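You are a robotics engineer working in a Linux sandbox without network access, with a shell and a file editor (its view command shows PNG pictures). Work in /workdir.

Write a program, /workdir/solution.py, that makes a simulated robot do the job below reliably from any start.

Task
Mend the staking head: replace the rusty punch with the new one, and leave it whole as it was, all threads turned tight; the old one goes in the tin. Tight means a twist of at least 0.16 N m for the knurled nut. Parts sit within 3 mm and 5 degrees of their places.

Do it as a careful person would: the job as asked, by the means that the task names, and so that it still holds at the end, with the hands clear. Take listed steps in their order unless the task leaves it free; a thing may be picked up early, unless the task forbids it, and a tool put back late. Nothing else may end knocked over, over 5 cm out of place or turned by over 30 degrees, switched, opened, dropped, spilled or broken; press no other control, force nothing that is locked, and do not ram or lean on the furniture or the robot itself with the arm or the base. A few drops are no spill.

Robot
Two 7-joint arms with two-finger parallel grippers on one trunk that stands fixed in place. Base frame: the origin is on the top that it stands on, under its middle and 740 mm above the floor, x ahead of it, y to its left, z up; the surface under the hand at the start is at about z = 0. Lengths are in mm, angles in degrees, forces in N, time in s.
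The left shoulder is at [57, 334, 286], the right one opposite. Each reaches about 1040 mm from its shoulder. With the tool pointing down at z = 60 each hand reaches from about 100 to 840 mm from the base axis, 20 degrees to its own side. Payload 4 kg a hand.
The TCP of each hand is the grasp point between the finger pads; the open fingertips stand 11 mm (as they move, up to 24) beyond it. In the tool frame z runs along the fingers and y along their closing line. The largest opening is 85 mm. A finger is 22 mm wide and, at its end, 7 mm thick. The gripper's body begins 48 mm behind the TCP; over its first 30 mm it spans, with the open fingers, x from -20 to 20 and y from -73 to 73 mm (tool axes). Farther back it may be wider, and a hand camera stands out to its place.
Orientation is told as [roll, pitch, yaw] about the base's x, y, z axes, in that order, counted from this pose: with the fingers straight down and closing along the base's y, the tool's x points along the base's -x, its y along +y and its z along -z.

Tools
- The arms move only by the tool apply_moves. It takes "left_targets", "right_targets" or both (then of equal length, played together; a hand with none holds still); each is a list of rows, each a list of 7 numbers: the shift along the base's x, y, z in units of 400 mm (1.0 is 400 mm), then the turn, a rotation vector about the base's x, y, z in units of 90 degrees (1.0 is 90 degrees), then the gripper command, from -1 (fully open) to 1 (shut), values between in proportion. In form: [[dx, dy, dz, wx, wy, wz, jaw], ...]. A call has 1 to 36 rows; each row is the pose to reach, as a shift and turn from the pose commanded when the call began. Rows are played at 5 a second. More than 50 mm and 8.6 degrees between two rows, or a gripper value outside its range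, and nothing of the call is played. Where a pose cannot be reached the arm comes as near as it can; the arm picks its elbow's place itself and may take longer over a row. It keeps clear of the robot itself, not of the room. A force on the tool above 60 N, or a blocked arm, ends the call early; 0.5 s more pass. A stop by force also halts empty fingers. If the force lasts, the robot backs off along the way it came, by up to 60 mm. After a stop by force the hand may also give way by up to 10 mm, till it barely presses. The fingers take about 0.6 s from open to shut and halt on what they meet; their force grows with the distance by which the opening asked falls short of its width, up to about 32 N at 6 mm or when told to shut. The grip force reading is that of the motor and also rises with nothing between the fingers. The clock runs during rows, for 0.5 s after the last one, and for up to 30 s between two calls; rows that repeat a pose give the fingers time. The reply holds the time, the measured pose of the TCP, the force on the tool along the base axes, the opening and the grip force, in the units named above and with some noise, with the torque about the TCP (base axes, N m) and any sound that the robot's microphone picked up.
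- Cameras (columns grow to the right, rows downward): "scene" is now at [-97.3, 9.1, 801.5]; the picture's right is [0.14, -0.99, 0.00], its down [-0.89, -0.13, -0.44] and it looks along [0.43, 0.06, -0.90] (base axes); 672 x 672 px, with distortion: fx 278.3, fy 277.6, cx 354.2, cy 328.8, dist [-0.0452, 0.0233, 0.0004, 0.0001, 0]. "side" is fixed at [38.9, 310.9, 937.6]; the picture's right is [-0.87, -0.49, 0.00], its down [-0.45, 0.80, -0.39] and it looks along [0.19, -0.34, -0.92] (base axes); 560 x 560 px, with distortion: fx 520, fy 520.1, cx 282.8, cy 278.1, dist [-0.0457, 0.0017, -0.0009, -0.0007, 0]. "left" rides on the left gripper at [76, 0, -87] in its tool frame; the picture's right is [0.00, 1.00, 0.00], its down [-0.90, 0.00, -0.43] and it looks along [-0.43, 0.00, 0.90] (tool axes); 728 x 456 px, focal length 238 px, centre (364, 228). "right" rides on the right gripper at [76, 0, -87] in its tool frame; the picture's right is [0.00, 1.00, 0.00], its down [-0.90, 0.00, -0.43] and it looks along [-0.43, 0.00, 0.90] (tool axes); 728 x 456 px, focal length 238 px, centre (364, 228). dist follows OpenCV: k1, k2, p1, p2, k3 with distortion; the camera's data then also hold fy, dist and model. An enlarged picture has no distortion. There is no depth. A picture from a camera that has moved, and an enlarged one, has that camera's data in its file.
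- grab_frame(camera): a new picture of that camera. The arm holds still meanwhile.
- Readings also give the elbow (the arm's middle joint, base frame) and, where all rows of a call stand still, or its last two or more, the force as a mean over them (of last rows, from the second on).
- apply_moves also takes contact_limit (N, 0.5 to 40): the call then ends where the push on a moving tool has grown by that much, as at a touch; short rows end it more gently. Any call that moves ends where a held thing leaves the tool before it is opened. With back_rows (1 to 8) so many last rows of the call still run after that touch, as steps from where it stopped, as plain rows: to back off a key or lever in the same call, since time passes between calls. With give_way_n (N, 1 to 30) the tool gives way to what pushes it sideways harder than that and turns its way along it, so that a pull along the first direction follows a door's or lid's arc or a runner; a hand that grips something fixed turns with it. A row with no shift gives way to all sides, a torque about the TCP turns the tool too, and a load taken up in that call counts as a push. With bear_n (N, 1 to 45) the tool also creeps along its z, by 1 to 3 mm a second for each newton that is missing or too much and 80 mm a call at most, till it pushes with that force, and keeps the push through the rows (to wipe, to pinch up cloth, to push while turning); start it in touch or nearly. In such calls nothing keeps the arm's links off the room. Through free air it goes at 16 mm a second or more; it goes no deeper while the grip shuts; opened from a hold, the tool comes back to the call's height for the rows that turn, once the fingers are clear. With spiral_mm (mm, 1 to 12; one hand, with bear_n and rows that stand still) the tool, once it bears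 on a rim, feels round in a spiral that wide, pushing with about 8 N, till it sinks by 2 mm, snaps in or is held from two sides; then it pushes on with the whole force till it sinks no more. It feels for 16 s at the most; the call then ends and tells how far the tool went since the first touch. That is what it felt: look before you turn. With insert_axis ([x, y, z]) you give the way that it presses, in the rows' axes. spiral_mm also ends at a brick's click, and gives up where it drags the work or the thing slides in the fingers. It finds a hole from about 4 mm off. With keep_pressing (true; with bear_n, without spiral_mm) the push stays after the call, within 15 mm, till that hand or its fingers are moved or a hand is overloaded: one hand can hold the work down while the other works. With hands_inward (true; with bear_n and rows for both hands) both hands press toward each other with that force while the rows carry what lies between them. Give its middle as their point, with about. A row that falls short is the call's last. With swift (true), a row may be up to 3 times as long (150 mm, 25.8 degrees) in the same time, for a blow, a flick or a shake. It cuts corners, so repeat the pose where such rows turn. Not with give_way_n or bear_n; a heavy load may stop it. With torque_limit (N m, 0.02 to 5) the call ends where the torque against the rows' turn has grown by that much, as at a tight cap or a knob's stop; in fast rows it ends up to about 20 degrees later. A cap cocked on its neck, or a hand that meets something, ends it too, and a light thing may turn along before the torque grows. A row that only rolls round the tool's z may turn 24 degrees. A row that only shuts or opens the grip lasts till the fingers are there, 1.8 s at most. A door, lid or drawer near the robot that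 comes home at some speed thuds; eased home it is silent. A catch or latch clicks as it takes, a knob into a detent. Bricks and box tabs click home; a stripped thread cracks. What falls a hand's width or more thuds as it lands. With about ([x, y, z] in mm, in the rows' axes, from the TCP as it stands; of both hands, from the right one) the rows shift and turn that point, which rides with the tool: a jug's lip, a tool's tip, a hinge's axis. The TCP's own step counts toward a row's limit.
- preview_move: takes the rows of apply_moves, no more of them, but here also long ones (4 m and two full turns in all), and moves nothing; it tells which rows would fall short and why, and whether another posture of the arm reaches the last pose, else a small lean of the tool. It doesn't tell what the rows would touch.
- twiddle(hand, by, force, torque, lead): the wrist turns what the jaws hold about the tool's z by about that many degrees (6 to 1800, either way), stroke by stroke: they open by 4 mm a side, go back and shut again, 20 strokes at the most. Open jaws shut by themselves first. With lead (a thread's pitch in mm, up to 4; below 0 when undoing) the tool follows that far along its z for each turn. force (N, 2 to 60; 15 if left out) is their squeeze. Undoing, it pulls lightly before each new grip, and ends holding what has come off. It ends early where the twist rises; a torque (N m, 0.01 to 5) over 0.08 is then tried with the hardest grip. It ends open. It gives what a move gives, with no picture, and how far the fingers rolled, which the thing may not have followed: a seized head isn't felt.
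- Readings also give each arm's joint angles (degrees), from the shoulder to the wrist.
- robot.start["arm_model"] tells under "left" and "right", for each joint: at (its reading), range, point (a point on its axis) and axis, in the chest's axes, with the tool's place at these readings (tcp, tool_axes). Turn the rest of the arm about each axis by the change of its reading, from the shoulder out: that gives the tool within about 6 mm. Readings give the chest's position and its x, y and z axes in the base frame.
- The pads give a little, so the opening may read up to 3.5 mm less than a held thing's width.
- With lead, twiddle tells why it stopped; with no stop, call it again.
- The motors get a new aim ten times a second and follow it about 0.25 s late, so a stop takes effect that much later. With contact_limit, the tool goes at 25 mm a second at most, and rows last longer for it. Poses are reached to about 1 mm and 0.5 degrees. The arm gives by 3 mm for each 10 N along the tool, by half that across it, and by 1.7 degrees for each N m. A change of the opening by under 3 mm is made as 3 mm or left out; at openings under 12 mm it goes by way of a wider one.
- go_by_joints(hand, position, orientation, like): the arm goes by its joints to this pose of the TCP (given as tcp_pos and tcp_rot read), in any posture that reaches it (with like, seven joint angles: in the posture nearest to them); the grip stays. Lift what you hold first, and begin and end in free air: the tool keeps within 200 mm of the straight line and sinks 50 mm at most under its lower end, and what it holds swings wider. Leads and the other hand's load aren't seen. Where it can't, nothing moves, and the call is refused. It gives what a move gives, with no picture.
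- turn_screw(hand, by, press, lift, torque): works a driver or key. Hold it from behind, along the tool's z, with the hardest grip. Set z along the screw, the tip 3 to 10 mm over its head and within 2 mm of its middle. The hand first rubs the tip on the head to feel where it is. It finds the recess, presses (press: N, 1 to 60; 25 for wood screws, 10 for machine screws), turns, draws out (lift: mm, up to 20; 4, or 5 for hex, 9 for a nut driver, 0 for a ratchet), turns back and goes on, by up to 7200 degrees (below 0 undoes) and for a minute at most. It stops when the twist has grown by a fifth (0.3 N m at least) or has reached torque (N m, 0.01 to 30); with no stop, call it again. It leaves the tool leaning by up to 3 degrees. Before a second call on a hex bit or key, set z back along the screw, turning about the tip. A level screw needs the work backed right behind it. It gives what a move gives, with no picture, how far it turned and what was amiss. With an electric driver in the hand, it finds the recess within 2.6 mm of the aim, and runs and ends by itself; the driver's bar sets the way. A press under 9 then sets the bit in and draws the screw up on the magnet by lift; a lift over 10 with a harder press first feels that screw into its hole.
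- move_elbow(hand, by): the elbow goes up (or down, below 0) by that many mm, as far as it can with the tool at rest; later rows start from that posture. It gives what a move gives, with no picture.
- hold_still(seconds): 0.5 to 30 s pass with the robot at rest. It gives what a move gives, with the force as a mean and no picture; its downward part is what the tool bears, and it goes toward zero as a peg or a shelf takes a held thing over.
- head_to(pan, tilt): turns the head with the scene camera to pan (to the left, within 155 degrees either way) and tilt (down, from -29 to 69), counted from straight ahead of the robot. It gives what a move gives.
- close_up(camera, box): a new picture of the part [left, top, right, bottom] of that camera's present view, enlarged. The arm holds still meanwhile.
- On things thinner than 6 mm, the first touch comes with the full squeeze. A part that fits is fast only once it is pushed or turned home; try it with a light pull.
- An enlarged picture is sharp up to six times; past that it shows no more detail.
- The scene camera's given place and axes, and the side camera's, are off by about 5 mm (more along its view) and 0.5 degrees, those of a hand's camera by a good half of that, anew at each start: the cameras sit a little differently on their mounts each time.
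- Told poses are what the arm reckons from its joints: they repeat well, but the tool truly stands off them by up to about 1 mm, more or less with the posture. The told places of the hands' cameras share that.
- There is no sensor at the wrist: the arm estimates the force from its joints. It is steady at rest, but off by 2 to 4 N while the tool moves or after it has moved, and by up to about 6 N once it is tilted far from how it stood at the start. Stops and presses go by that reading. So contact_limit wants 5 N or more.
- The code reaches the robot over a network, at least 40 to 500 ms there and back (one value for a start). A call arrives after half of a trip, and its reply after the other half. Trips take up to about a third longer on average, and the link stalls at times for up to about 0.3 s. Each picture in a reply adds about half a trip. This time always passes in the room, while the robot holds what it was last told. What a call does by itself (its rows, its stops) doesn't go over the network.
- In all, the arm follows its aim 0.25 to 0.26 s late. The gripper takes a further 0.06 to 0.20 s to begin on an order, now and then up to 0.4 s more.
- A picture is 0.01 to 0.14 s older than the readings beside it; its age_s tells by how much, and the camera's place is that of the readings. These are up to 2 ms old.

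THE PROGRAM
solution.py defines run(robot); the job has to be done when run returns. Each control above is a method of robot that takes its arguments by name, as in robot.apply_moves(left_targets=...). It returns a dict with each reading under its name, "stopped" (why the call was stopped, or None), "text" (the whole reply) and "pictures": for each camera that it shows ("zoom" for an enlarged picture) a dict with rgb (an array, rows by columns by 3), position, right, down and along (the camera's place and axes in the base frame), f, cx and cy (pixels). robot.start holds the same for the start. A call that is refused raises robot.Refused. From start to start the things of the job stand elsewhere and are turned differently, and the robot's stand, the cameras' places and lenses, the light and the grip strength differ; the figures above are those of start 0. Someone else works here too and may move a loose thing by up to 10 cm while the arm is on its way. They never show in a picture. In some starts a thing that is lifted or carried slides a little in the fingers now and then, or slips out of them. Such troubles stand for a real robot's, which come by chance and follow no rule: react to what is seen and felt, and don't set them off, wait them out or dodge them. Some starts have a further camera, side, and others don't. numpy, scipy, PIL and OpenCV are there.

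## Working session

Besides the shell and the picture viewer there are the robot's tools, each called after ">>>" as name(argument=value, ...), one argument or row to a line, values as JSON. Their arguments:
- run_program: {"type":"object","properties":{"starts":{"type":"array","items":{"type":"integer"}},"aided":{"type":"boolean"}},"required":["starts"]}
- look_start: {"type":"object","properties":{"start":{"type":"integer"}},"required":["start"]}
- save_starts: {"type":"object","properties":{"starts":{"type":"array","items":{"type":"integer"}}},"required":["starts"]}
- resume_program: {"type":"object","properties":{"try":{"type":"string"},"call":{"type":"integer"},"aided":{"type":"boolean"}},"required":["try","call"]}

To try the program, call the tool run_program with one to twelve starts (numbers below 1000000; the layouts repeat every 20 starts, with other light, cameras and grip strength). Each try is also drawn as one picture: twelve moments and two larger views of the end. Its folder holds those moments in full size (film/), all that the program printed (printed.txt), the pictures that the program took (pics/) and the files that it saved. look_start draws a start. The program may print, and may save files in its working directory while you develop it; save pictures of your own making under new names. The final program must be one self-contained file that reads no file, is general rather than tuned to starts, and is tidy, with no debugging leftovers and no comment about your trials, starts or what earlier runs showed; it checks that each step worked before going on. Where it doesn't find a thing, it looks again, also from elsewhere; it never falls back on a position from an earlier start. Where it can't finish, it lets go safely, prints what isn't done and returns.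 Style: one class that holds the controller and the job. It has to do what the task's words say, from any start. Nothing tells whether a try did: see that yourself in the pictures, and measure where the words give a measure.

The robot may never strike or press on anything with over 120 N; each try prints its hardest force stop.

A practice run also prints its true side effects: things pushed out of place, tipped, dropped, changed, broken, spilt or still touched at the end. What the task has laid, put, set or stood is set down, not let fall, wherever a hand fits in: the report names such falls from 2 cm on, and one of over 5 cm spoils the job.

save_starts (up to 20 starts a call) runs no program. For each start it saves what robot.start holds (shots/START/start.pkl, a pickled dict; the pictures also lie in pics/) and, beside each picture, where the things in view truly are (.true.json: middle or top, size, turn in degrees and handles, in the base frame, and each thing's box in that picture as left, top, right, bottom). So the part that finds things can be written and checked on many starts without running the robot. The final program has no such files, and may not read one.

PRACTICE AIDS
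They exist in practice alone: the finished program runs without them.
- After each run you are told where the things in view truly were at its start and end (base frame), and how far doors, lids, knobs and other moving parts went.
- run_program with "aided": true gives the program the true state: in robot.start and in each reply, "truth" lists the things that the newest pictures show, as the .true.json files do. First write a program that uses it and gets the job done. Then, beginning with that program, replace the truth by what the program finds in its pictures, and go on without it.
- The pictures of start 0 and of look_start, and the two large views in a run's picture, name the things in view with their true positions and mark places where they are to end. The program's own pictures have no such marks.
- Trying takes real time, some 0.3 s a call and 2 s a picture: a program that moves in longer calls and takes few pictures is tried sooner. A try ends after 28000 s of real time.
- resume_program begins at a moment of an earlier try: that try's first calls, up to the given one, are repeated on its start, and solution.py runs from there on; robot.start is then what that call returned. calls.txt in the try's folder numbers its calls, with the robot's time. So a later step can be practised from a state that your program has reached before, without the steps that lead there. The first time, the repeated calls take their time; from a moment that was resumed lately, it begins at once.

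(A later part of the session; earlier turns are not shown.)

```bash
cd /workdir; ls; ls dev; wc -l dev/core.py; sed -n 1,420p dev/core.py
```

```text
dev
pics
runs
shots
solution.py
start0
base.py
core.py
core_020.py
ds.py
e1.py
e2.py
e3.py
e4.py
e5.py
e6.py
e7.py
e8.py
e9.py
ed.py
f_cap.py
f_drop.py
f_mast.py
harness.py
hh.py
hs.py
hv.py
lg.sh
mk.sh
mont.py
ov.py
qs.py
r.py
refit.py
st.py
t1.py
t10.py
t11.py
t12.py
t2.py
t3.py
t4.py
t5.py
t6.py
t7.py
t8.py
t9.py
vis.py
1399 dev/core.py
"""Mend the staking head: swap its rusty punch for the new one and put it together again.

The head camera gives the layout of the bench. The hand cameras place each part by fitting the
edges of its profile to an enlarged picture. Lengths are in mm, angles in degrees, forces in N.

A pose is (middle of a part's base, 3 x 3 axes whose z runs up the part).
A stance is [x, y, z, yaw, pitch] of a tool; a pitch above 0 raises its camera.
"""
from functools import lru_cache
from itertools import product
from types import SimpleNamespace as Record

import cv2
import numpy as np
from scipy.spatial.transform import Rotation

UP = np.array([0.0, 0.0, 1.0])
LEVEL = np.eye(3)

# The hand, in its tool frame.
TOOL_DOWN = np.diag([-1.0, 1.0, -1.0])
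WIDE_OPEN = 85.0
WRIST = 310.0
PAD = Record(half=10.95, length=37.45, rubber=1.62, thick=6.7, corner=4.9)
CAMERA_AT = np.array([76.4, 0.0, -86.9])
CAMERA_AXES = np.array([[0, 1, 0], [-0.9026, 0, -0.4305], [-0.4305, 0, 0.9026]])
PITCH_RANGE = (-36, 66)
ROOMY, SNUG = 19.0, 8.0
CLEAR_HEIGHT = 165.0

# Profiles of the round things: (height, radius, whether that ring is a sharp edge).
SHAPES = {name: Record(outer=np.array(outer, float), bore=np.array(bore, float)) for name, outer, bore in (
    ('cap', [(0, 22.55, 1), (82, 22.55, 1), (84, 20.5, 1)], [(0, 20, 1), (80, 20, 0)]),
    ('nut', [(0, 14.4, 1), (8, 14.5, 0), (8, 15, 0), (33, 15, 0), (33, 14.5, 0), (35, 14.5, 1), (36, 13.5, 1)],
     [(0, 11.3, 1), (1.3, 10, 1), (33, 10, 0), (33, 3.85, 0), (36, 3.85, 1)]),
    ('collar', [(0, 7.2, 1), (0.7, 7.9, 1), (10.3, 7.9, 1), (11, 7.2, 1)],
     [(0, 3.5, 1), (1, 2.85, 1), (10, 2.85, 1), (11, 3.5, 1)]),
    ('punch', [(0, 4.7, 1), (0.4, 5, 1), (24, 5, 1), (24, 2.45, 1), (37, 2.5, 0), (39.5, 1.1, 0), (47, 1.1, 1),
               (48, 0.4, 0)], [(0, 0, 0)]),
    ('holder', [(66, 18.85, 1), (73, 18.85, 1), (75, 17.4, 1), (75, 6, 0), (82, 6, 0), (82, 9.75, 1),
                (102.8, 9.75, 1), (104, 8.75, 1)], [(94, 5.2, 0), (102.5, 5.2, 1), (104, 6.1, 1)]))}

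# seat: height of the base on the head; rest: the same before it is screwed down; push: force that seats it;
# grip, side_grip: how far the pads stay from the base of the standing and of the lying part.
CAP, NUT, COLLAR, OLD, NEW = 'guard cap', 'knurled nut', 'brass collar', 'rusty punch', 'new punch'
PARTS = {
    CAP: Record(shape='cap', length=84, radius=22.5, seat=66, rest=66, push=20, grip=42, side_grip=30, colour='yellow'),
    NUT: Record(shape='nut', length=36, radius=15, seat=98, rest=102, push=7, grip=2, side_grip=3, colour='dark'),
    COLLAR: Record(shape='collar', length=11, radius=7.9, seat=118, rest=118, push=7, grip=1.6, side_grip=-2,
                   colour='brass'),
    OLD: Record(shape='punch', length=48, radius=5, seat=94, rest=94, push=8, grip=13, side_grip=5, colour='orange'),
    NEW: Record(shape='punch', length=48, radius=5, seat=94, rest=94, push=8, grip=13, side_grip=5, colour='grey')}
PLATE_TOP, BODY_TOP, HOLDER_TOP = 10.0, 66.0, 104.0
BLOCK_TOP, BLOCK_FLOOR, TIN_TOP, TIN_FLOOR = 16.0, 6.0, 25.0, 4.0
SEAT_PLAY = 2.6
THREAD_LEAD, NUT_TORQUE, STROKE = 1.5, 0.3, 100.0

# Ranges of hue, saturation and brightness; the brightness is relative to that of the bench.
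COLOURS = {'bench': ((58, 45, 0.3), (96, 255, 9)), 'yellow': ((18, 115, 0.4), (31, 255, 9)),
           'brass': ((14, 90, 0.25), (36, 255, 9)), 'orange': ((3, 95, 0.3), (15, 255, 9)),
           'white': ((0, 0, 1.25), (180, 75, 9)), 'grey': ((0, 0, 0.6), (180, 60, 9)),
           'dark': ((0, 0, 0), (180, 255, 0.55)), 'slate': ((0, 0, 0.1), (180, 110, 1.15))}

# The map of the bench: the x and y of each cell.
CELL = 2.0
MAP = np.stack(np.meshgrid(np.arange(-120, 600, CELL), np.arange(-520, 520, CELL), indexing='ij'), -1)

EDGE_BINS = 12
FIT_OK, FIT_SURE = 0.5, 0.68
ATTEMPTS = 5


class Mender:
    """The controller and the job. A step that fails raises RuntimeError and is begun anew."""

    def __init__(self, robot):
        self.robot = robot
        self.readings = robot.start
        self.lenses = robot.start['pictures']
        chest = np.array(robot.start['chest position'], float)
        self.shoulders = {hand: chest + [*robot.start['arm_model'][hand]['point'][0][:2], 0]
                          for hand in ('left', 'right')}
        self.hand = 'right'
        self.parked = set()
        self.openings = dict.fromkeys(self.shoulders, WIDE_OPEN)
        self.mounts = {}
        self.held = None
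        self.stack = [OLD, COLLAR, NUT, CAP]
        self.places = {}
        self.misses = []
        self.pan = 0
        self.head = self.head_yaw = self.tin = self.block = None
        self.first_view = self.free = self.leaflet = None
        self.scene_error = np.zeros(2)

    # ------------------------------------------------------------------ the job

    def run(self):
        steps = [('find the head, the tin and the new punch', self.find_layout, ())]
        steps += [(f'take off the {part}', self.take_off, (part,)) for part in (CAP, NUT, COLLAR)]
        steps += [(f'put the {OLD} in the tin', self.scrap, ())]
        steps += [(f'fit the {part}', self.put_on, (part,)) for part in (NEW, COLLAR, NUT, CAP)]
        steps += [('take the hands away', self.park_both, ())]
        for index, (title, step, arguments) in enumerate(steps):
            if not self.attempt(title, step, arguments):
                print('Not done:', '; '.join(entry[0] for entry in steps[index:]))
                self.attempt('take the hands away', self.park_both, ())
                return
        print('The staking head is mended.')

    def attempt(self, title, step, arguments):
        for count in range(ATTEMPTS):
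            try:
                if count and self.first_view:
                    self.survey()
                step(*arguments)
                return True
            except RuntimeError as trouble:
                print(f'Trying to {title}: {trouble}.')
                self.let_go()
        return False

    def let_go(self):
        """Leave the hand empty and above everything."""
        try:
            if self.held:
                self.set_down(self.held.part)
        except RuntimeError as trouble:
            print(f'Setting down: {trouble}.')
        try:
            if self.held:
                self.lower(self.stance() * [1, 1, 0, 1, 1], 6)
                self.release()
            self.rise()
        except RuntimeError as trouble:
            print(f'Letting go: {trouble}.')
            self.held = None

    def take_off(self, part):
        self.pick(part)
        self.set_down(part)

    def scrap(self):
        if self.in_tin(self.locate(OLD)):
            return
        self.pick(OLD)
        for _ in range(4):
            aim = self.tin.at
            stances = self.stances_over(aim, TIN_FLOOR, self.resting_pitch(self.held.pose)[0])
            hover = self.go_best([(self.rate(stance, OLD), stance, 0) for stance in stances], 60)
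            self.find_tin_from_hand()
            if np.linalg.norm(self.tin.at - aim) < 15:
                break
        else:
            raise RuntimeError('the tin does not stay under the hand')
        self.stand_on(OLD, self.tin.at, TIN_FLOOR, hover[3])
        self.find_tin_from_hand()
        if not self.in_tin(self.locate(OLD)):
            raise RuntimeError('the punch is not in the tin')

    def put_on(self, part):
        for _ in range(5):
            self.pick(part)
            if self.fits_in(self.held):
                break
            self.set_down(part)
        else:
            raise RuntimeError('it cannot be gripped upright')
        self.insert(part)
        if part == NUT:
            self.tighten()
        self.look_from_above(self.head + UP * 120, on_head=True)
        pose = self.see_on_head(part)
        if pose is None or pose[0][2] - self.head[2] > PARTS[part].seat + SEAT_PLAY:
            self.forget(part)
            raise RuntimeError('it does not sit in its place')

    # ------------------------------------------------------------------ handling parts

    def pick(self, part):
        """Grip a part wherever it is and lift it clear."""
        for _ in range(6):
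            seen = self.close_in(part)
            if seen is not None:
                break
        else:
            raise RuntimeError(f'the fingers do not get round the {part}')
        grasp, on_head = self.grasp(part, seen, self.tool()), part in self.stack
        if on_head and part == NUT:
            self.unscrew(seen[0][2])
        else:
            self.fingers(0)
        if abs(self.width() - grasp.width + 0.7) > 2.8:
            self.misses.append(self.stance())
            raise RuntimeError(f'the fingers closed to {self.width():.1f} mm, not on the {part}')
        self.forget(part)
        self.held, self.misses = grasp, []
        now = self.stance()
        lift = max(self.stack_top() + 8 - self.lowest(now), 15) if on_head else 15
        if self.move([self.raised(now, lift)], step=4, contact_limit=25):
            self.release()
            raise RuntimeError(f'the {part} does not come free')

    def close_in(self, part):
        """Bring open fingers round a part; return its pose, or None if that has to be tried again."""
        pose = self.locate(part)
        lift = self.prism_of(part, pose).top - self.bottom(part, pose) + 48 - PARTS[part].grip * self.stands(pose)
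        hover = self.go_with_best_hand(self.grips(part, pose), lift, self.tin.at if part == OLD else self.head)
        if hover is None:
            self.make_room(part, pose)
            return None
        seen = self.see_on_head(part, 16) if part in self.stack else self.see_loose(part, pose, 22)
        planned = self.raised(hover, -lift)
        if seen is None:
            self.misses.append(planned)
            self.forget(part)
            return None
        self.places[part] = seen
        turn = 0 if self.stands(pose) else self.wrap(self.bearing(seen[1][:, 2]) - self.bearing(pose[1][:, 2]))
        offset = Rotation.from_euler('z', turn, degrees=True).apply(planned[:3] - self.middle(part, pose))
        grip = np.r_[self.middle(part, seen) + offset, planned[3] + turn, planned[4]]
        before, after = (self.clearance(stance, part, self.openings[self.hand]) for stance in (planned, grip))
        if seen[1][:, 2] @ pose[1][:, 2] < 0.8 or (part not in self.stack and after < min(before, 3) - 2):
            return None
        self.move([np.r_[grip[:2], hover[2], grip[3:]]])
        arrived = self.lower(grip, 8)
        seen = seen if part in self.stack else self.see_loose(part, seen, 4)
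        if arrived and seen is not None:
            return seen
        self.rise()
        if seen is None:
            self.forget(part)
        else:
            self.misses.append(grip)
        return None

    def make_room(self, part, pose):
        """Take a bigger part away from beside one that no grip reaches."""
        here = self.middle(part, pose)[:2]
        gaps = {other: self.distance(self.prism_of(other, place), here) for other, place in self.places.items()
                if place is not None and other not in self.stack and PARTS[other].radius > PARTS[part].radius}
        if min(gaps.values(), default=np.inf) > 90:
            raise RuntimeError(f'neither hand gets to the {part}')
        self.take_off(min(gaps, key=gaps.get))

    def grips(self, part, pose):
        """The ways to take a part, across or by its ends, straight or leaning, as (cost, stance, opening)."""
        yaws, pitches = range(0, 360, 15), (0, 20, 32, -20, -33)
        if part in self.stack:
            pitches = (0,) if part == NUT else (0, 20, 32)
        elif not self.stands(pose):
            yaws = self.bearing(pose[1][:, 2]) + np.arange(0, 360, 180 if part == CAP else 90)
            pitches = (0, 20, 40, 60, -15, -30)
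        elif pose[1][2, 2] < 0:
            pitches = (0, 20, 60, -30)
        return [self.fit_grip(part, pose, self.grip_stance(part, pose, yaw, pitch)) for yaw, pitch in product(yaws, pitches)]

    def fit_grip(self, part, pose, stance):
        """Price a grip; where it is tight, narrow the jaws or take the part nearer to the edge of the pads."""
        grasp = self.grasp(part, pose, (stance[:3], self.frame(stance)))
        turns = self.resting_pitch(grasp.pose)[1]
        regrips = 0 if part == OLD else turns + 0.3 * (not self.fits_in(grasp))
        missed = sum(np.linalg.norm(miss[:3] - stance[:3]) < 20 and abs(self.wrap(2 * (miss[3] - stance[3]))) < 70
                     for miss in self.misses)
        loose = part not in self.stack
        asides = (0, 6, -6) if loose and (turns or self.stands(pose)) else (0,)
        ups = (0, 8.5) if loose and part in (CAP, NUT) else (0,)
        best = (np.inf, stance, WIDE_OPEN)
        for aside, up, slack in product(asides, ups, (ROOMY, SNUG)):
            cost = 200 * regrips + 250 * missed + 6 * abs(aside) + 5 * up + 3 * (ROOMY - slack)
            if cost < best[0]:
                shifted = stance + [*aside * self.heading(stance[3]) + UP * up, 0, 0]
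                option = (cost + self.crowding(shifted, part, grasp.width + slack), shifted, grasp.width + slack)
                best = min(best, option, key=lambda entry: entry[0])
        return best

    def set_down(self, part):
        """Put the held part on a free spot, as near to upright as the grip allows."""
        pitch, turns = self.resting_pitch(self.held.pose)
        options = []
        for price, spot in self.spots():
            for stance in self.stances_over(spot, 0, pitch):
                cost = price + self.rate(stance, part)
                if turns == 1:
                    cost += self.cost_to_stand_up(part, self.held_pose(stance))
                options.append((cost, stance, 0))
        hover = self.go_best(options, 25)
        self.stand_on(part, self.middle(part, self.held_pose(hover))[:2], 0, hover[3])

    def cost_to_stand_up(self, part, pose):
        stances = [self.grip_stance(part, pose, self.bearing(pose[1][:, 2]) + turn, pitch)
                   for turn, pitch in ((0, 60), (180, -30))]
        return min(self.crowding(stance, part, 2 * PARTS[part].radius + ROOMY) + self.effort(hand, stance)
                   for hand in self.shoulders for stance in stances)

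    def stand_on(self, part, spot, ground, yaw):
        """Lower the held part till it touches, let it go and see how it stays."""
        self.check_hold()
        goal = self.stances_over(spot, ground, self.resting_pitch(self.held.pose)[0], [yaw])[0]
        self.move([self.raised(goal, 20)])
        self.lower(self.raised(goal, -8), 6, slack=13)
        if self.stance()[2] > goal[2] + 6:
            self.rise()
            self.free[np.linalg.norm(MAP - spot, axis=2) < 40] = 0
            raise RuntimeError(f'something is under the {part}')
        pose = self.settled(part, self.held_pose(self.stance()), ground)
        self.release()
        self.move([self.raised(self.stance(), self.prism_of(part, pose).top + 50 - self.lowest(self.stance()))])
        self.places[part] = self.see_loose(part, pose, 8)

    def insert(self, part):
        """Line the held part up with the head, push it home and let it go."""
        spec = PARTS[part]
        for attempt in range(3):
            pitch = self.resting_pitch(self.held.pose)[0]
            options = [(self.rate(stance, part, on_head=True), stance, 0)
                       for stance in self.stances_over(self.head[:2], spec.rest, pitch)]
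            aim = self.go_best(options, self.stack_top() + 22 - spec.rest, back=32)
            self.check_hold()
            if not self.find_axis(self.view_of_head(), 8):
                raise RuntimeError('the head is not seen from the hand')
            pitch, turns = self.resting_pitch(self.held.pose)
            if turns:
                raise RuntimeError(f'the {part} has turned in the fingers')
            home = self.stances_over(self.head[:2], self.head[2] + spec.rest, pitch, [aim[3]])[0]
            above = self.raised(home, self.stack_top() + 6 - spec.rest)
            self.move([np.r_[home[:2], aim[2], home[3:]], above], step=10)
            if self.check_hold():
                continue
            self.lower(self.raised(home, -8), spec.push, slack=10.5)
            if self.stance()[2] > home[2] + 4.5 and attempt:
                self.stay(bear_n=spec.push, spiral_mm=4, insert_axis=[0, 0, -1])
            if self.stance()[2] < home[2] + 4.5:
                self.release()
                self.stack.append(part)
                self.places[part] = (self.head + UP * spec.seat, LEVEL)
                return
            self.move([np.r_[self.stance()[:2], aim[2], home[3:]]], step=4)
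        raise RuntimeError(f'the {part} does not go in')

    def unscrew(self, height):
        """Undo the nut that sits at a height and end holding it; the last turns go with a light pull."""
        spec, yaw = PARTS[NUT], self.stance()[3]
        if height - self.head[2] < spec.rest - 2:
            reply = self.call('twiddle', hand=self.hand, by=-720, force=30, torque=0.5, lead=-THREAD_LEAD)
            if self.width() < 2 * spec.radius + 2:
                self.openings[self.hand] = 0
                return
            if reply['stopped']:
                raise RuntimeError(f'the nut does not turn ({reply["stopped"]})')
        grip = self.grip_stance(NUT, (self.head + UP * spec.rest, LEVEL), yaw - STROKE / 2, 0)
        stalls = 0
        for _ in range(14):
            self.fingers(2 * spec.radius + 14)
            self.move([self.stance() + [0, 0, 0, self.turn_toward(grip) / 2, 0], grip])
            self.fingers(0)
            stalls += self.move([self.stance() + [0, 0, 1.5, STROKE, 0]], torque_limit=0.42)
            if not self.move([self.raised(self.stance(), 8)], step=0.6, contact_limit=6):
                return
            if stalls == 3:
                break
        raise RuntimeError('the nut does not come off')

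    def tighten(self):
        """Screw the nut down till the twist rises, and rises again at once in a new grip."""
        spec = PARTS[NUT]
        self.move([self.grip_stance(NUT, (self.head + UP * spec.rest, LEVEL), self.stance()[3], 0)], step=5)
        for _ in range(6):
            reply = self.call('twiddle', hand=self.hand, by=1800, force=20, torque=NUT_TORQUE, lead=THREAD_LEAD)
            if reply['stopped'] and 'rose to the torque' not in reply['stopped']:
                break
            if reply['stopped'] and float(reply['fingers rolled']) < 45:
                self.fingers(2 * spec.radius + ROOMY)
                return
        self.fingers(2 * spec.radius + ROOMY)
        raise RuntimeError(f'the nut is not tight ({reply["stopped"] or "it keeps turning"})')

    def release(self):
        width, self.held = self.held.width, None
        self.fingers(width + ROOMY)

    def forget(self, part):
        """A part is no longer where it was known to be."""
        self.places[part] = None
        if part in self.stack:
            self.stack.remove(part)

    def locate(self, part):
        if part in self.stack:
            return self.places.get(part) or (self.head + UP * PARTS[part].seat, LEVEL)
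        if self.places.get(part) is None:
            self.places[part] = self.search(part)
        return self.places[part]

    def in_tin(self, pose):
        return self.distance(self.tin, self.middle(OLD, pose)[:2]) < -5 and pose[0][2] < TIN_TOP + 30

    # ------------------------------------------------------------------ geometry of grips

    @staticmethod
    def frame(stance):
        return Rotation.from_euler('yz', [stance[4], stance[3]], degrees=True).as_matrix() @ TOOL_DOWN

    @staticmethod
    def raised(stance, by):
        return stance + [0, 0, by, 0, 0]

    @staticmethod
    def wrap(angle):
        return (angle + 180) % 360 - 180

    @staticmethod
    def heading(yaw):
        return np.array([np.cos(np.radians(yaw)), np.sin(np.radians(yaw)), 0])

    @staticmethod
    def bearing(direction):
        return np.degrees(np.arctan2(direction[1], direction[0]))

    @staticmethod
```

```bash
cd /workdir; sed -n 420,900p dev/core.py
```

```text
    @staticmethod
    def stands(pose):
        return abs(pose[1][2, 2]) > 0.7

    @staticmethod
    def axes_along(axis):
        z = axis / np.linalg.norm(axis)
        x = np.cross(LEVEL[np.abs(z).argmin()], z)
        x /= np.linalg.norm(x)
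        return np.column_stack([x, np.cross(z, x), z])

    @staticmethod
    def tip(width):
        """How far the fingertips stand beyond the TCP: they swing on 57.5 mm links."""
        return -33.3 + np.sqrt(57.5 ** 2 - (width / 2 - 5.6) ** 2)

    @staticmethod
    def middle(part, pose):
        return pose[0] + pose[1][:, 2] * PARTS[part].length / 2

    @staticmethod
    def resting_pitch(in_tool):
        """The pitch to set a held part down with, and how many quarter turns that leaves it from upright."""
        axis = in_tool[1][:, 2]
        if abs(axis[1]) > 0.7:
            return 0, 1
        upright = np.degrees(np.arctan2(axis[0], -axis[2]))
        for quarters in (0, 1, -1, 2):
            pitch = Mender.wrap(upright + 90 * quarters)
            if PITCH_RANGE[0] <= pitch <= PITCH_RANGE[1]:
                return pitch, abs(quarters)

    def pad_reach(self, axes, width, direction):
        """How far the pads stand out from the TCP in a direction."""
        along = direction @ axes
        return ((PAD.half - PAD.corner) * abs(along[0]) + (self.tip(width) - PAD.corner) * along[2] + PAD.corner)

    def grasp(self, part, pose, tool):
        """How a part sits in a tool once the jaws have centred and squared it."""
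        spec, axis = PARTS[part], pose[1][:, 2] @ tool[1]
        by_ends = abs(axis[1]) > 0.7
        axes = self.axes_along(axis * ([0, 1, 0] if by_ends else [1, 0, 1]))
        middle = (self.middle(part, pose) - tool[0]) @ tool[1] * [1, 0, 1]
        return Record(part=part, pose=(middle - axes[:, 2] * spec.length / 2, axes),
                      width=spec.length if by_ends else 2 * spec.radius)

    def fits_in(self, grasp):
        """Whether a part can go on the head as it is held."""
        pitch, turns = self.resting_pitch(grasp.pose)
        return turns == 0 and -15 < pitch < 40

    def grip_stance(self, part, pose, yaw, pitch):
        spec, axis, middle = PARTS[part], pose[1][:, 2], self.middle(part, pose)
        axes = self.frame([0, 0, 0, yaw, pitch])
        by_ends = abs(axis @ axes[:, 1]) > 0.7
        width = spec.length if by_ends else 2 * spec.radius
        if self.stands(pose) or by_ends:
            corner = np.clip(-pitch / 30, -1, 1) * (PAD.half - PAD.corner)
            at = middle - axes @ [corner, 0, self.tip(width) - PAD.corner]
        else:
            at = pose[0] + axis * (spec.side_grip + self.pad_reach(axes, width, -axis))
        low = spec.grip - spec.length / 2 if self.stands(pose) else max(1.5 - spec.radius, -12)
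        return np.r_[at[:2], middle[2] + low + self.pad_reach(axes, width, -UP), yaw, pitch]

    def held_pose(self, stance):
        axes = self.frame(stance)
        return stance[:3] + axes @ self.held.pose[0], axes @ self.held.pose[1]

    def bottom(self, part, pose):
        spec, rise = PARTS[part], pose[1][2, 2]
        return pose[0][2] + min(rise, 0) * spec.length - spec.radius * np.sqrt(max(1 - rise ** 2, 0))

    def settled(self, part, pose, ground):
        """The pose in which a part comes to rest when it is let go just above the ground."""
        spec, standing = PARTS[part], self.stands(pose)
        axes = self.axes_along(pose[1][:, 2] * ([0, 0, 1] if standing else [1, 1, 0]))
        middle = np.r_[self.middle(part, pose)[:2], ground + (spec.length / 2 if standing else spec.radius)]
        return middle - axes[:, 2] * spec.length / 2, axes

    def lowest(self, stance):
        """The height of the lowest point of the hand and of what it holds."""
        low = stance[2] - self.pad_reach(self.frame(stance), self.held.width if self.held else 20, -UP)
        return min(low, self.bottom(self.held.part, self.held_pose(stance))) if self.held else low

    def stances_over(self, spot, ground, pitch, yaws=range(0, 360, 20)):
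        """Stances in which the held part rests on the ground with its middle over a spot."""
        stances = []
        for yaw in yaws:
            stance = np.array([0, 0, 0, yaw, pitch], float)
            middle = self.middle(self.held.part, self.held_pose(stance))
            stances.append(stance + [*(spot - middle[:2]), ground - self.lowest(stance), 0, 0])
        return stances

    # ------------------------------------------------------------------ room to work

    @staticmethod
    def prism(at, top, half=(0, 0), radius=0, yaw=0):
        c, s = np.cos(np.radians(yaw)), np.sin(np.radians(yaw))
        return Record(at=np.array(at[:2], float), top=top, half=np.array(half, float), radius=radius,
                      axes=np.array([[c, -s], [s, c]]))

    @staticmethod
    def distance(prism, xy):
        """Signed distance from the footprint of a prism."""
        q = np.abs((xy - prism.at) @ prism.axes) - prism.half
        return np.linalg.norm(q.clip(0), axis=-1) + q.max(-1).clip(None, 0) - prism.radius

    @staticmethod
    def on_map(layer, xy):
        index = np.clip(np.round((xy - MAP[0, 0]) / CELL).astype(int), 0, np.array(layer.shape) - 1)
        return layer[index[..., 0], index[..., 1]]

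    def prism_of(self, part, pose):
        spec, axis, middle = PARTS[part], pose[1][:, 2], self.middle(part, pose)
        if self.stands(pose):
            return self.prism(middle, middle[2] + spec.length / 2, radius=spec.radius)
        return self.prism(middle, middle[2] + spec.radius, (spec.length / 2, spec.radius), yaw=self.bearing(axis))

    def stack_top(self):
        return max([HOLDER_TOP] + [PARTS[part].seat + PARTS[part].length for part in self.stack])

    def platforms(self):
        """Flat tops that a part can lie on, besides the bench."""
        floor = Record(**{**vars(self.tin), 'top': TIN_FLOOR})
        return [self.prism(self.head, PLATE_TOP, (60, 60), yaw=self.head_yaw), self.block, floor]

    def head_fittings(self):
        """The body of the head and the screws in its plate."""
        screws = [self.head + 61 * self.heading(self.head_yaw + turn) for turn in range(45, 360, 90)]
        return [self.prism(self.head, BODY_TOP, (26, 26), yaw=self.head_yaw)] + [
            self.prism(at, PLATE_TOP + 5, radius=7) for at in screws]

    def obstacles(self, but=None, on_head=False):
        ahead = self.heading(self.pan)
        mast = [self.prism((0, 0), 115, radius=50), self.prism(35 * ahead, 115, (40, 28), yaw=self.pan),
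                self.prism(-65 * ahead, 900, radius=55)]
        prisms = self.platforms() + self.head_fittings() + mast + [self.tin]
        prisms += [self.prism(shoulder, 420, radius=55) for shoulder in self.shoulders.values()]
        if not on_head:
            prisms += [self.prism(self.head, 75, radius=19), self.prism(self.head, self.stack_top(), radius=max(
                [10] + [PARTS[part].radius for part in self.stack]))]
        return prisms + [self.prism_of(part, pose) for part, pose in self.places.items()
                         if pose is not None and part != but and part not in self.stack]

    @staticmethod
    @lru_cache
    def hand_points(opening):
        """Points on the fingers, the links, the camera and the wrist, in the tool frame."""
        z, y = Mender.tip(opening), opening / 2
        boxes = (((-11, y, z - 36), (11, y + 7, z - 1)), ((-7, y + 13, z - 36), (7, y + 13, z - 7)),
                 ((-15, y, z - 36), (15, y + 24, z - 36)), ((-20, 5, z - 50), (20, 58 + 0.2 * opening, z - 50)),
                 ((-20, 5, -80), (20, 58 + 0.2 * opening, -80)), ((60, 6, -120), (100, 18, -76)),
                 ((40, 6, -115), (80, 46, -115)))
        points = [np.stack(np.meshgrid(*[np.linspace(a, b, int(np.ceil((b - a) / 11)) + 1) for a, b in zip(*box)]),
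                           -1).reshape(-1, 3) for box in boxes]
        points += [[43 * Mender.heading(yaw) - UP * back for yaw in range(0, 181, 20) for back in range(75, 350, 25)]]
        points = np.vstack(points)
        return np.vstack([points, points * [1, -1, 1]])

    def gap(self, points, prisms, at):
        """The least distance of points from the prisms and the leaflet; the tin is hollow for work at a place in it."""
        gaps = [np.maximum(self.on_map(self.leaflet, points[:, :2]) - 4, points[:, 2] - 275).min()]
        for prism in prisms:
            flat = self.distance(prism, points[:, :2])
            if prism is self.tin and self.distance(prism, at[:2]) < 0:
                flat = np.abs(flat - 9) - 12
            gaps.append(np.maximum(flat, points[:, 2] - prism.top).min())
        return min(gaps)

    def clearance(self, stance, part, opening, on_head=False):
        floor = self.lowest(stance)
        prisms = [prism for prism in self.obstacles(part, on_head or part in self.stack) if prism.top > floor + 0.3]
        return self.gap(stance[:3] + self.hand_points(opening) @ self.frame(stance).T, prisms, stance)

    def strain(self, hand, stance):
        """How far the wrist is outside the comfortable range from its shoulder and from the mast."""
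        wrist = stance[:3] - WRIST * self.frame(stance)[:, 2]
        span = np.linalg.norm(wrist - self.shoulders[hand])
        return max(300 - span, span - 600, 0) + 200 * (span < 250 or span > 715) + max(120 - np.hypot(*wrist[:2]), 0)

    def easy_yaw(self, hand, at):
        """The yaw that leaves the last joint in the middle of its range."""
        return self.bearing(self.shoulders[hand][:2] - at[:2])

    def crowding(self, stance, part, opening, on_head=False):
        """The cost of a stance by how near the hand comes to other things."""
        gap = self.clearance(stance, part, opening, on_head)
        return 2 * max(30 - gap, 0) + 10 * max(6 - gap, 0) + 80 * max(1 - gap, 0) if gap > -3 else np.inf

    def effort(self, hand, stance):
        """The cost of a stance by how far it leans, twists and strains an arm."""
        twist = abs(self.wrap(stance[3] - self.easy_yaw(hand, stance)))
        return max(0.7 * stance[4], -1.6 * stance[4]) + 0.1 * twist + max(twist - 130, 0) + 0.6 * self.strain(hand, stance)

    def rate(self, stance, part=None, on_head=False):
        """The whole cost of a stance for the working hand, with room to let go."""
        opening = self.held.width + ROOMY if self.held else WIDE_OPEN
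        return self.crowding(stance, part, opening, on_head) + self.effort(self.hand, stance)

    def spots(self):
        """Free places on the bench, near the head and in reach, each with its cost."""
        xy = MAP[::5, ::5].reshape(-1, 2)
        room = np.min([self.on_map(self.free, xy)] + [self.distance(prism, xy) for prism in self.obstacles()], 0)
        span = np.linalg.norm(xy - self.shoulders[self.hand][:2], axis=1)
        cost = (2 * (65 - room).clip(0) + 0.3 * (100 - room).clip(0) + 0.1 * np.linalg.norm(xy - self.head[:2], axis=1)
                + 0.5 * np.maximum(300 - span, span - 600).clip(0) + 0.5 * (120 - xy[:, 0]).clip(0)
                + 0.4 * (210 - np.linalg.norm(xy, axis=1)).clip(0))
        cost[room < 28] = np.inf
        spots = []
        while len(spots) < 8 and np.isfinite(cost.min()):
            spots.append((cost.min(), xy[cost.argmin()]))
            cost[np.linalg.norm(xy - spots[-1][1], axis=1) < 40] = np.inf
        return spots

    # ------------------------------------------------------------------ motion

    def call(self, name, **arguments):
        try:
            reply = getattr(self.robot, name)(**arguments)
        except self.robot.Refused as refusal:
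            raise RuntimeError(f'{name} was refused: {refusal}') from refusal
        if 'left_tcp_pos' in reply:
            self.readings = reply
        if self.held and ('left the tool' in (reply['stopped'] or '') or self.width() < 1.5):
            part, self.held = self.held.part, None
            self.call('hold_still', seconds=2)
            raise RuntimeError(f'the {part} left the fingers')
        return reply

    def width(self):
        return self.readings[f'{self.hand}_grip_width']

    def stance(self):
        _, pitch, yaw = self.readings[f'{self.hand}_tcp_rot']
        return np.array([*self.readings[f'{self.hand}_tcp_pos'], yaw, pitch], float)

    def tool(self):
        turn = Rotation.from_euler('xyz', self.readings[f'{self.hand}_tcp_rot'], degrees=True)
        return self.stance()[:3], turn.as_matrix() @ TOOL_DOWN

    def between(self, goals, step, turn):
        """Stances from the present one through the goals, each yaw reached by the shorter way."""
        path = [self.stance()]
        for goal in goals:
            change = goal - path[-1]
            change[3] = self.wrap(change[3])
            count = int(max(np.linalg.norm(change[:3]) / step, np.linalg.norm(change[3:]) / turn)) + 1
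            path += list(path[-1] + np.outer(np.arange(1, count + 1) / count, change))
        return path[1:]

    def rows(self, path):
        origin, axes = self.tool()
        jaw = 1 - 2 * self.openings[self.hand] / WIDE_OPEN
        return {f'{self.hand}_targets': [
            np.r_[(stance[:3] - origin) / 400,
                  Rotation.from_matrix(self.frame(stance) @ axes.T).as_rotvec(degrees=True) / 90, jaw].tolist()
            for stance in path]}

    def move(self, goals, step=40, **options):
        """Go through the goals; tell whether a touch ended the move."""
        self.parked.discard(self.hand)
        path = self.between(goals, step, 7.5)
        while path:
            count = 36 if np.ptp([stance[3] for stance in path[:36]]) < 160 else 22
            rows, path = path[:count], path[count:]
            stopped = self.call('apply_moves', **self.rows(rows), **options)['stopped']
            if stopped and options:
                return True
            if stopped or np.linalg.norm(self.stance()[:3] - rows[-1][:3]) > 12:
                raise RuntimeError(f'the {self.hand} arm stopped short ({stopped or "out of reach"})')
        return False

    def lower(self, goal, force, slack=1.5):
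        """Go straight down till a touch; tell whether it got to within the slack of the goal."""
        for _ in range(3):
            start = self.stance()[2]
            self.move([np.r_[goal[:2], start, goal[3:]], goal], step=2 if self.held else 4, contact_limit=force)
            if self.stance()[2] < goal[2] + slack:
                return True
            if self.stance()[2] > start - 1.5 or force > 10:
                break
        return False

    def fingers(self, opening):
        self.openings[self.hand] = opening
        self.stay()

    def stay(self, **options):
        row = [0] * 6 + [1 - 2 * self.openings[self.hand] / WIDE_OPEN]
        self.call('apply_moves', **{f'{self.hand}_targets': [row] * 2}, **options)

    def clear_height(self, stance):
        return stance[2] + CLEAR_HEIGHT - self.lowest(stance)

    def rise(self):
        if not self.held and self.openings[self.hand] == 0:
            self.fingers(min(max(self.width() + 18, 32), WIDE_OPEN))
        now = self.stance()
        if now[2] < self.clear_height(now):
            self.move([np.r_[now[:2], self.clear_height(now), now[3:]]], step=20)

    def turn_toward(self, goal):
        """The turn to the yaw of a stance that leaves the last joint nearest to the middle of its range."""
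        now = self.stance()
        side = 1 if self.hand == 'right' else -1
        drift = self.wrap(self.easy_yaw(self.hand, goal) - self.easy_yaw(self.hand, now))
        roll = self.readings[f'{self.hand}_joint angles'][6] - side * drift
        turn = self.wrap(goal[3] - now[3])
        return min((turn - 360, turn, turn + 360), key=lambda option: abs(roll + side * option))

    def route(self, goal, onward=()):
        """A way to a stance above everything on the bench that the arm can follow, or None."""
        now = self.stance()
        height = max(self.clear_height(now), self.clear_height(goal))
        first = np.r_[now[:2], max(now[2], height), now[3:]]
        last = np.r_[goal[:2], max(goal[2], height), now[3] + self.turn_toward(goal), goal[4]]
        for bend in (0, 120):
            goals = [first + (last - first) * share + [bend * (0 < share < 1), 0, 0, 0, 0]
                     for share in (0, 1 / 3, 2 / 3, 1)] + [goal]
            text = self.call('preview_move', **self.rows(self.between(goals + list(onward), 300, 60)))['text']
            if 'every row is in reach' in text:
                return goals
            if 'no clear posture' in text:
                break
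        return None

    def go_best(self, options, lift, back=0, required=True):
        """Go over the cheapest (cost, stance, opening) that the arm reaches; return where the hand hovers."""
        for cost, stance, opening in sorted(options, key=lambda option: option[0])[:40]:
            if not np.isfinite(cost):
                break
            hover = stance + [*back * self.heading(stance[3]) + UP * lift, 0, 0]
            goals = self.route(hover, [self.raised(stance, lift), stance])
            if goals:
                self.move(goals[:-1])
                self.openings[self.hand] = opening
                self.move(goals[-1:], step=25)
                return hover
        if required:
            raise RuntimeError('no clear way leads there')
        return None

    def go_with_best_hand(self, options, lift, onward=None):
        """The same with the hand that has it easier there and at the place to go on to; None if neither gets there."""
        priced = {}
        for hand in self.shoulders:
            extra = 25 * (hand != self.hand) + (0 if onward is None else self.strain(hand, np.r_[onward[:2], 60, 0, 0]) / 2)
            priced[hand] = [(cost + extra + self.effort(hand, stance), stance, opening)
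                            for cost, stance, opening in options if np.isfinite(cost)]
        for hand in sorted(filter(priced.get, priced), key=lambda name: min(option[0] for option in priced[name])):
            self.use(hand)
            hover = self.go_best(priced[hand], lift, required=False)
            if hover is not None:
                return hover
        return None

    def use(self, hand):
        if hand != self.hand:
            self.park()
            self.hand = hand
        if hand not in self.mounts:
            self.calibrate()

    def park(self):
        if self.hand in self.parked:
            return
        self.rise()
        at = np.array([380, np.sign(self.shoulders[self.hand][1]) * 470, 380])
        goals = self.route(np.r_[at, self.easy_yaw(self.hand, at), 0])
        if goals:
            self.move(goals)
        else:
            now = self.stance()
            self.move([self.raised(now, max(340 - now[2], 0))])
            self.call('go_by_joints', hand=self.hand, position=at.tolist(),
                      orientation=[0, 0, float(self.wrap(self.easy_yaw(self.hand, at)))])
        self.parked.add(self.hand)

    def park_both(self):
        working = self.hand
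        for hand in sorted(self.shoulders, key=lambda name: -abs(self.readings[f'{name}_tcp_pos'][1])):
            self.hand = hand
            self.park()
        self.hand = working

    # ------------------------------------------------------------------ pictures

    def picture(self, camera, box=None):
        """A picture with its camera; a hand camera's place is corrected by its calibration."""
        if box is None:
            data = self.call('grab_frame', camera=camera)['pictures'][camera]
        else:
            data = self.call('close_up', camera=camera, box=[float(edge) for edge in box])['pictures']['zoom']
        view = Record(rgb=np.ascontiguousarray(data['rgb']), f=data['f'], centre=np.array([data['cx'], data['cy']]) - 0.5,
                      eye=np.array(data['position'], float), tool=None, near=None, width=self.width(),
                      axes=np.array([data['right'], data['down'], data['along']], float))
        if camera in self.mounts:
            axes = Rotation.from_matrix(view.axes.T @ CAMERA_AXES).as_matrix()
            view.tool = (view.eye - axes @ CAMERA_AT, axes)
            view.eye, view.axes = view.tool[0] + axes @ self.mounts[camera][0], self.mounts[camera][1] @ axes.T
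        return view

    def close_view(self, point, size):
        """An enlarged picture from the hand that shows so many mm round a point."""
        origin, axes = self.tool()
        at, looks = self.mounts[self.hand]
        local = looks @ ((point - origin) @ axes - at)
        lens = self.lenses[self.hand]
        frame = np.array(lens['rgb'].shape[1::-1], float)
        half = np.clip(size * lens['f'] * np.linalg.norm(local) / local[2] ** 2, 42, frame[1] / 2) * frame / frame[1]
        middle = np.clip(local[:2] / local[2] * lens['f'] + [lens['cx'], lens['cy']], half, frame - half)
        return self.picture(self.hand, [*(middle - half), *(middle + half)])

    def scene_view(self):
        self.park_both()
        lens = self.lenses['scene']
        half = 0.55 * lens['f']
        view = self.picture('scene', [lens['cx'] - half, lens['cy'] - half, lens['cx'] + half, lens['cy'] + half])
        view.eye[:2] += self.scene_error
        return view

    @staticmethod
    def project(view, points):
        local = (points - view.eye) @ view.axes.T
        return local[..., :2] / local[..., 2:].clip(1) * view.f + view.centre

    def flatten(self, view, image, height):
        """An image of a view laid on the map, as if all in it were at one height."""
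        pixels = self.project(view, np.dstack([MAP, np.full(MAP.shape[:2], height)])).astype(np.float32)
        return cv2.remap(image, pixels[..., 0], pixels[..., 1], cv2.INTER_LINEAR)

    @staticmethod
    def coloured(view, colour):
        hsv = cv2.cvtColor(cv2.blur(view.rgb, (3, 3)), cv2.COLOR_RGB2HSV).astype(np.float32)
        low, high = COLOURS['bench']
        bench = (hsv[..., 0] > low[0]) & (hsv[..., 0] < high[0]) & (hsv[..., 1] > low[1])
        hsv[..., 2] /= np.median(hsv[..., 2][bench]) if bench.mean() > 0.03 else 100
        return np.float32(cv2.inRange(hsv, *COLOURS[colour]) > 0)

    @staticmethod
    def mean_over(layer, pattern):
        return cv2.filter2D(np.float32(layer), -1, np.float32(pattern) / pattern.sum(), borderType=cv2.BORDER_CONSTANT)

    def ring_mean(self, layer, inner, outer):
        span = np.arange(-int(outer / CELL), int(outer / CELL) + 1) * CELL
        radius = np.hypot(*np.meshgrid(span, span))
        return self.mean_over(layer, (radius >= inner) & (radius <= outer))

    # ------------------------------------------------------------------ the layout of the bench

    def find_layout(self):
        """Look from the head, and from other angles as long as something is missing."""
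        self.park_both()
        self.head = self.tin = self.block = None
        for pan, tilt in ((0, 69), (35, 66), (-35, 66), (0, 52)):
            self.call('head_to', pan=pan, tilt=tilt)
            self.pan = pan
            view = self.scene_view()
            self.find_head(view)
            if self.head is not None:
                self.tin = self.tin or self.find_tin(view)
                self.block = self.block or self.find_block(view)
                if self.tin and self.block:
                    break
        else:
            raise RuntimeError('not all of them are in view')
        self.map_bench(view)
        seen_at = self.head[:2].copy()
        if not self.look_from_above(self.head + UP * 120, on_head=True) or self.see_on_head(CAP, 28) is None:
            raise RuntimeError('the hand camera does not see the cap')
        self.scene_error += self.head[:2] - seen_at
        view.eye[:2] += self.head[:2] - seen_at
        self.map_bench(view)
        self.first_view = view
        self.places[NEW] = (np.r_[self.block.at, BLOCK_FLOOR], LEVEL)

    def survey(self):
        """Take a new look at the bench, on which things may have been moved."""
        view = self.scene_view()
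        self.find_head(view)
        self.map_bench(view)
```

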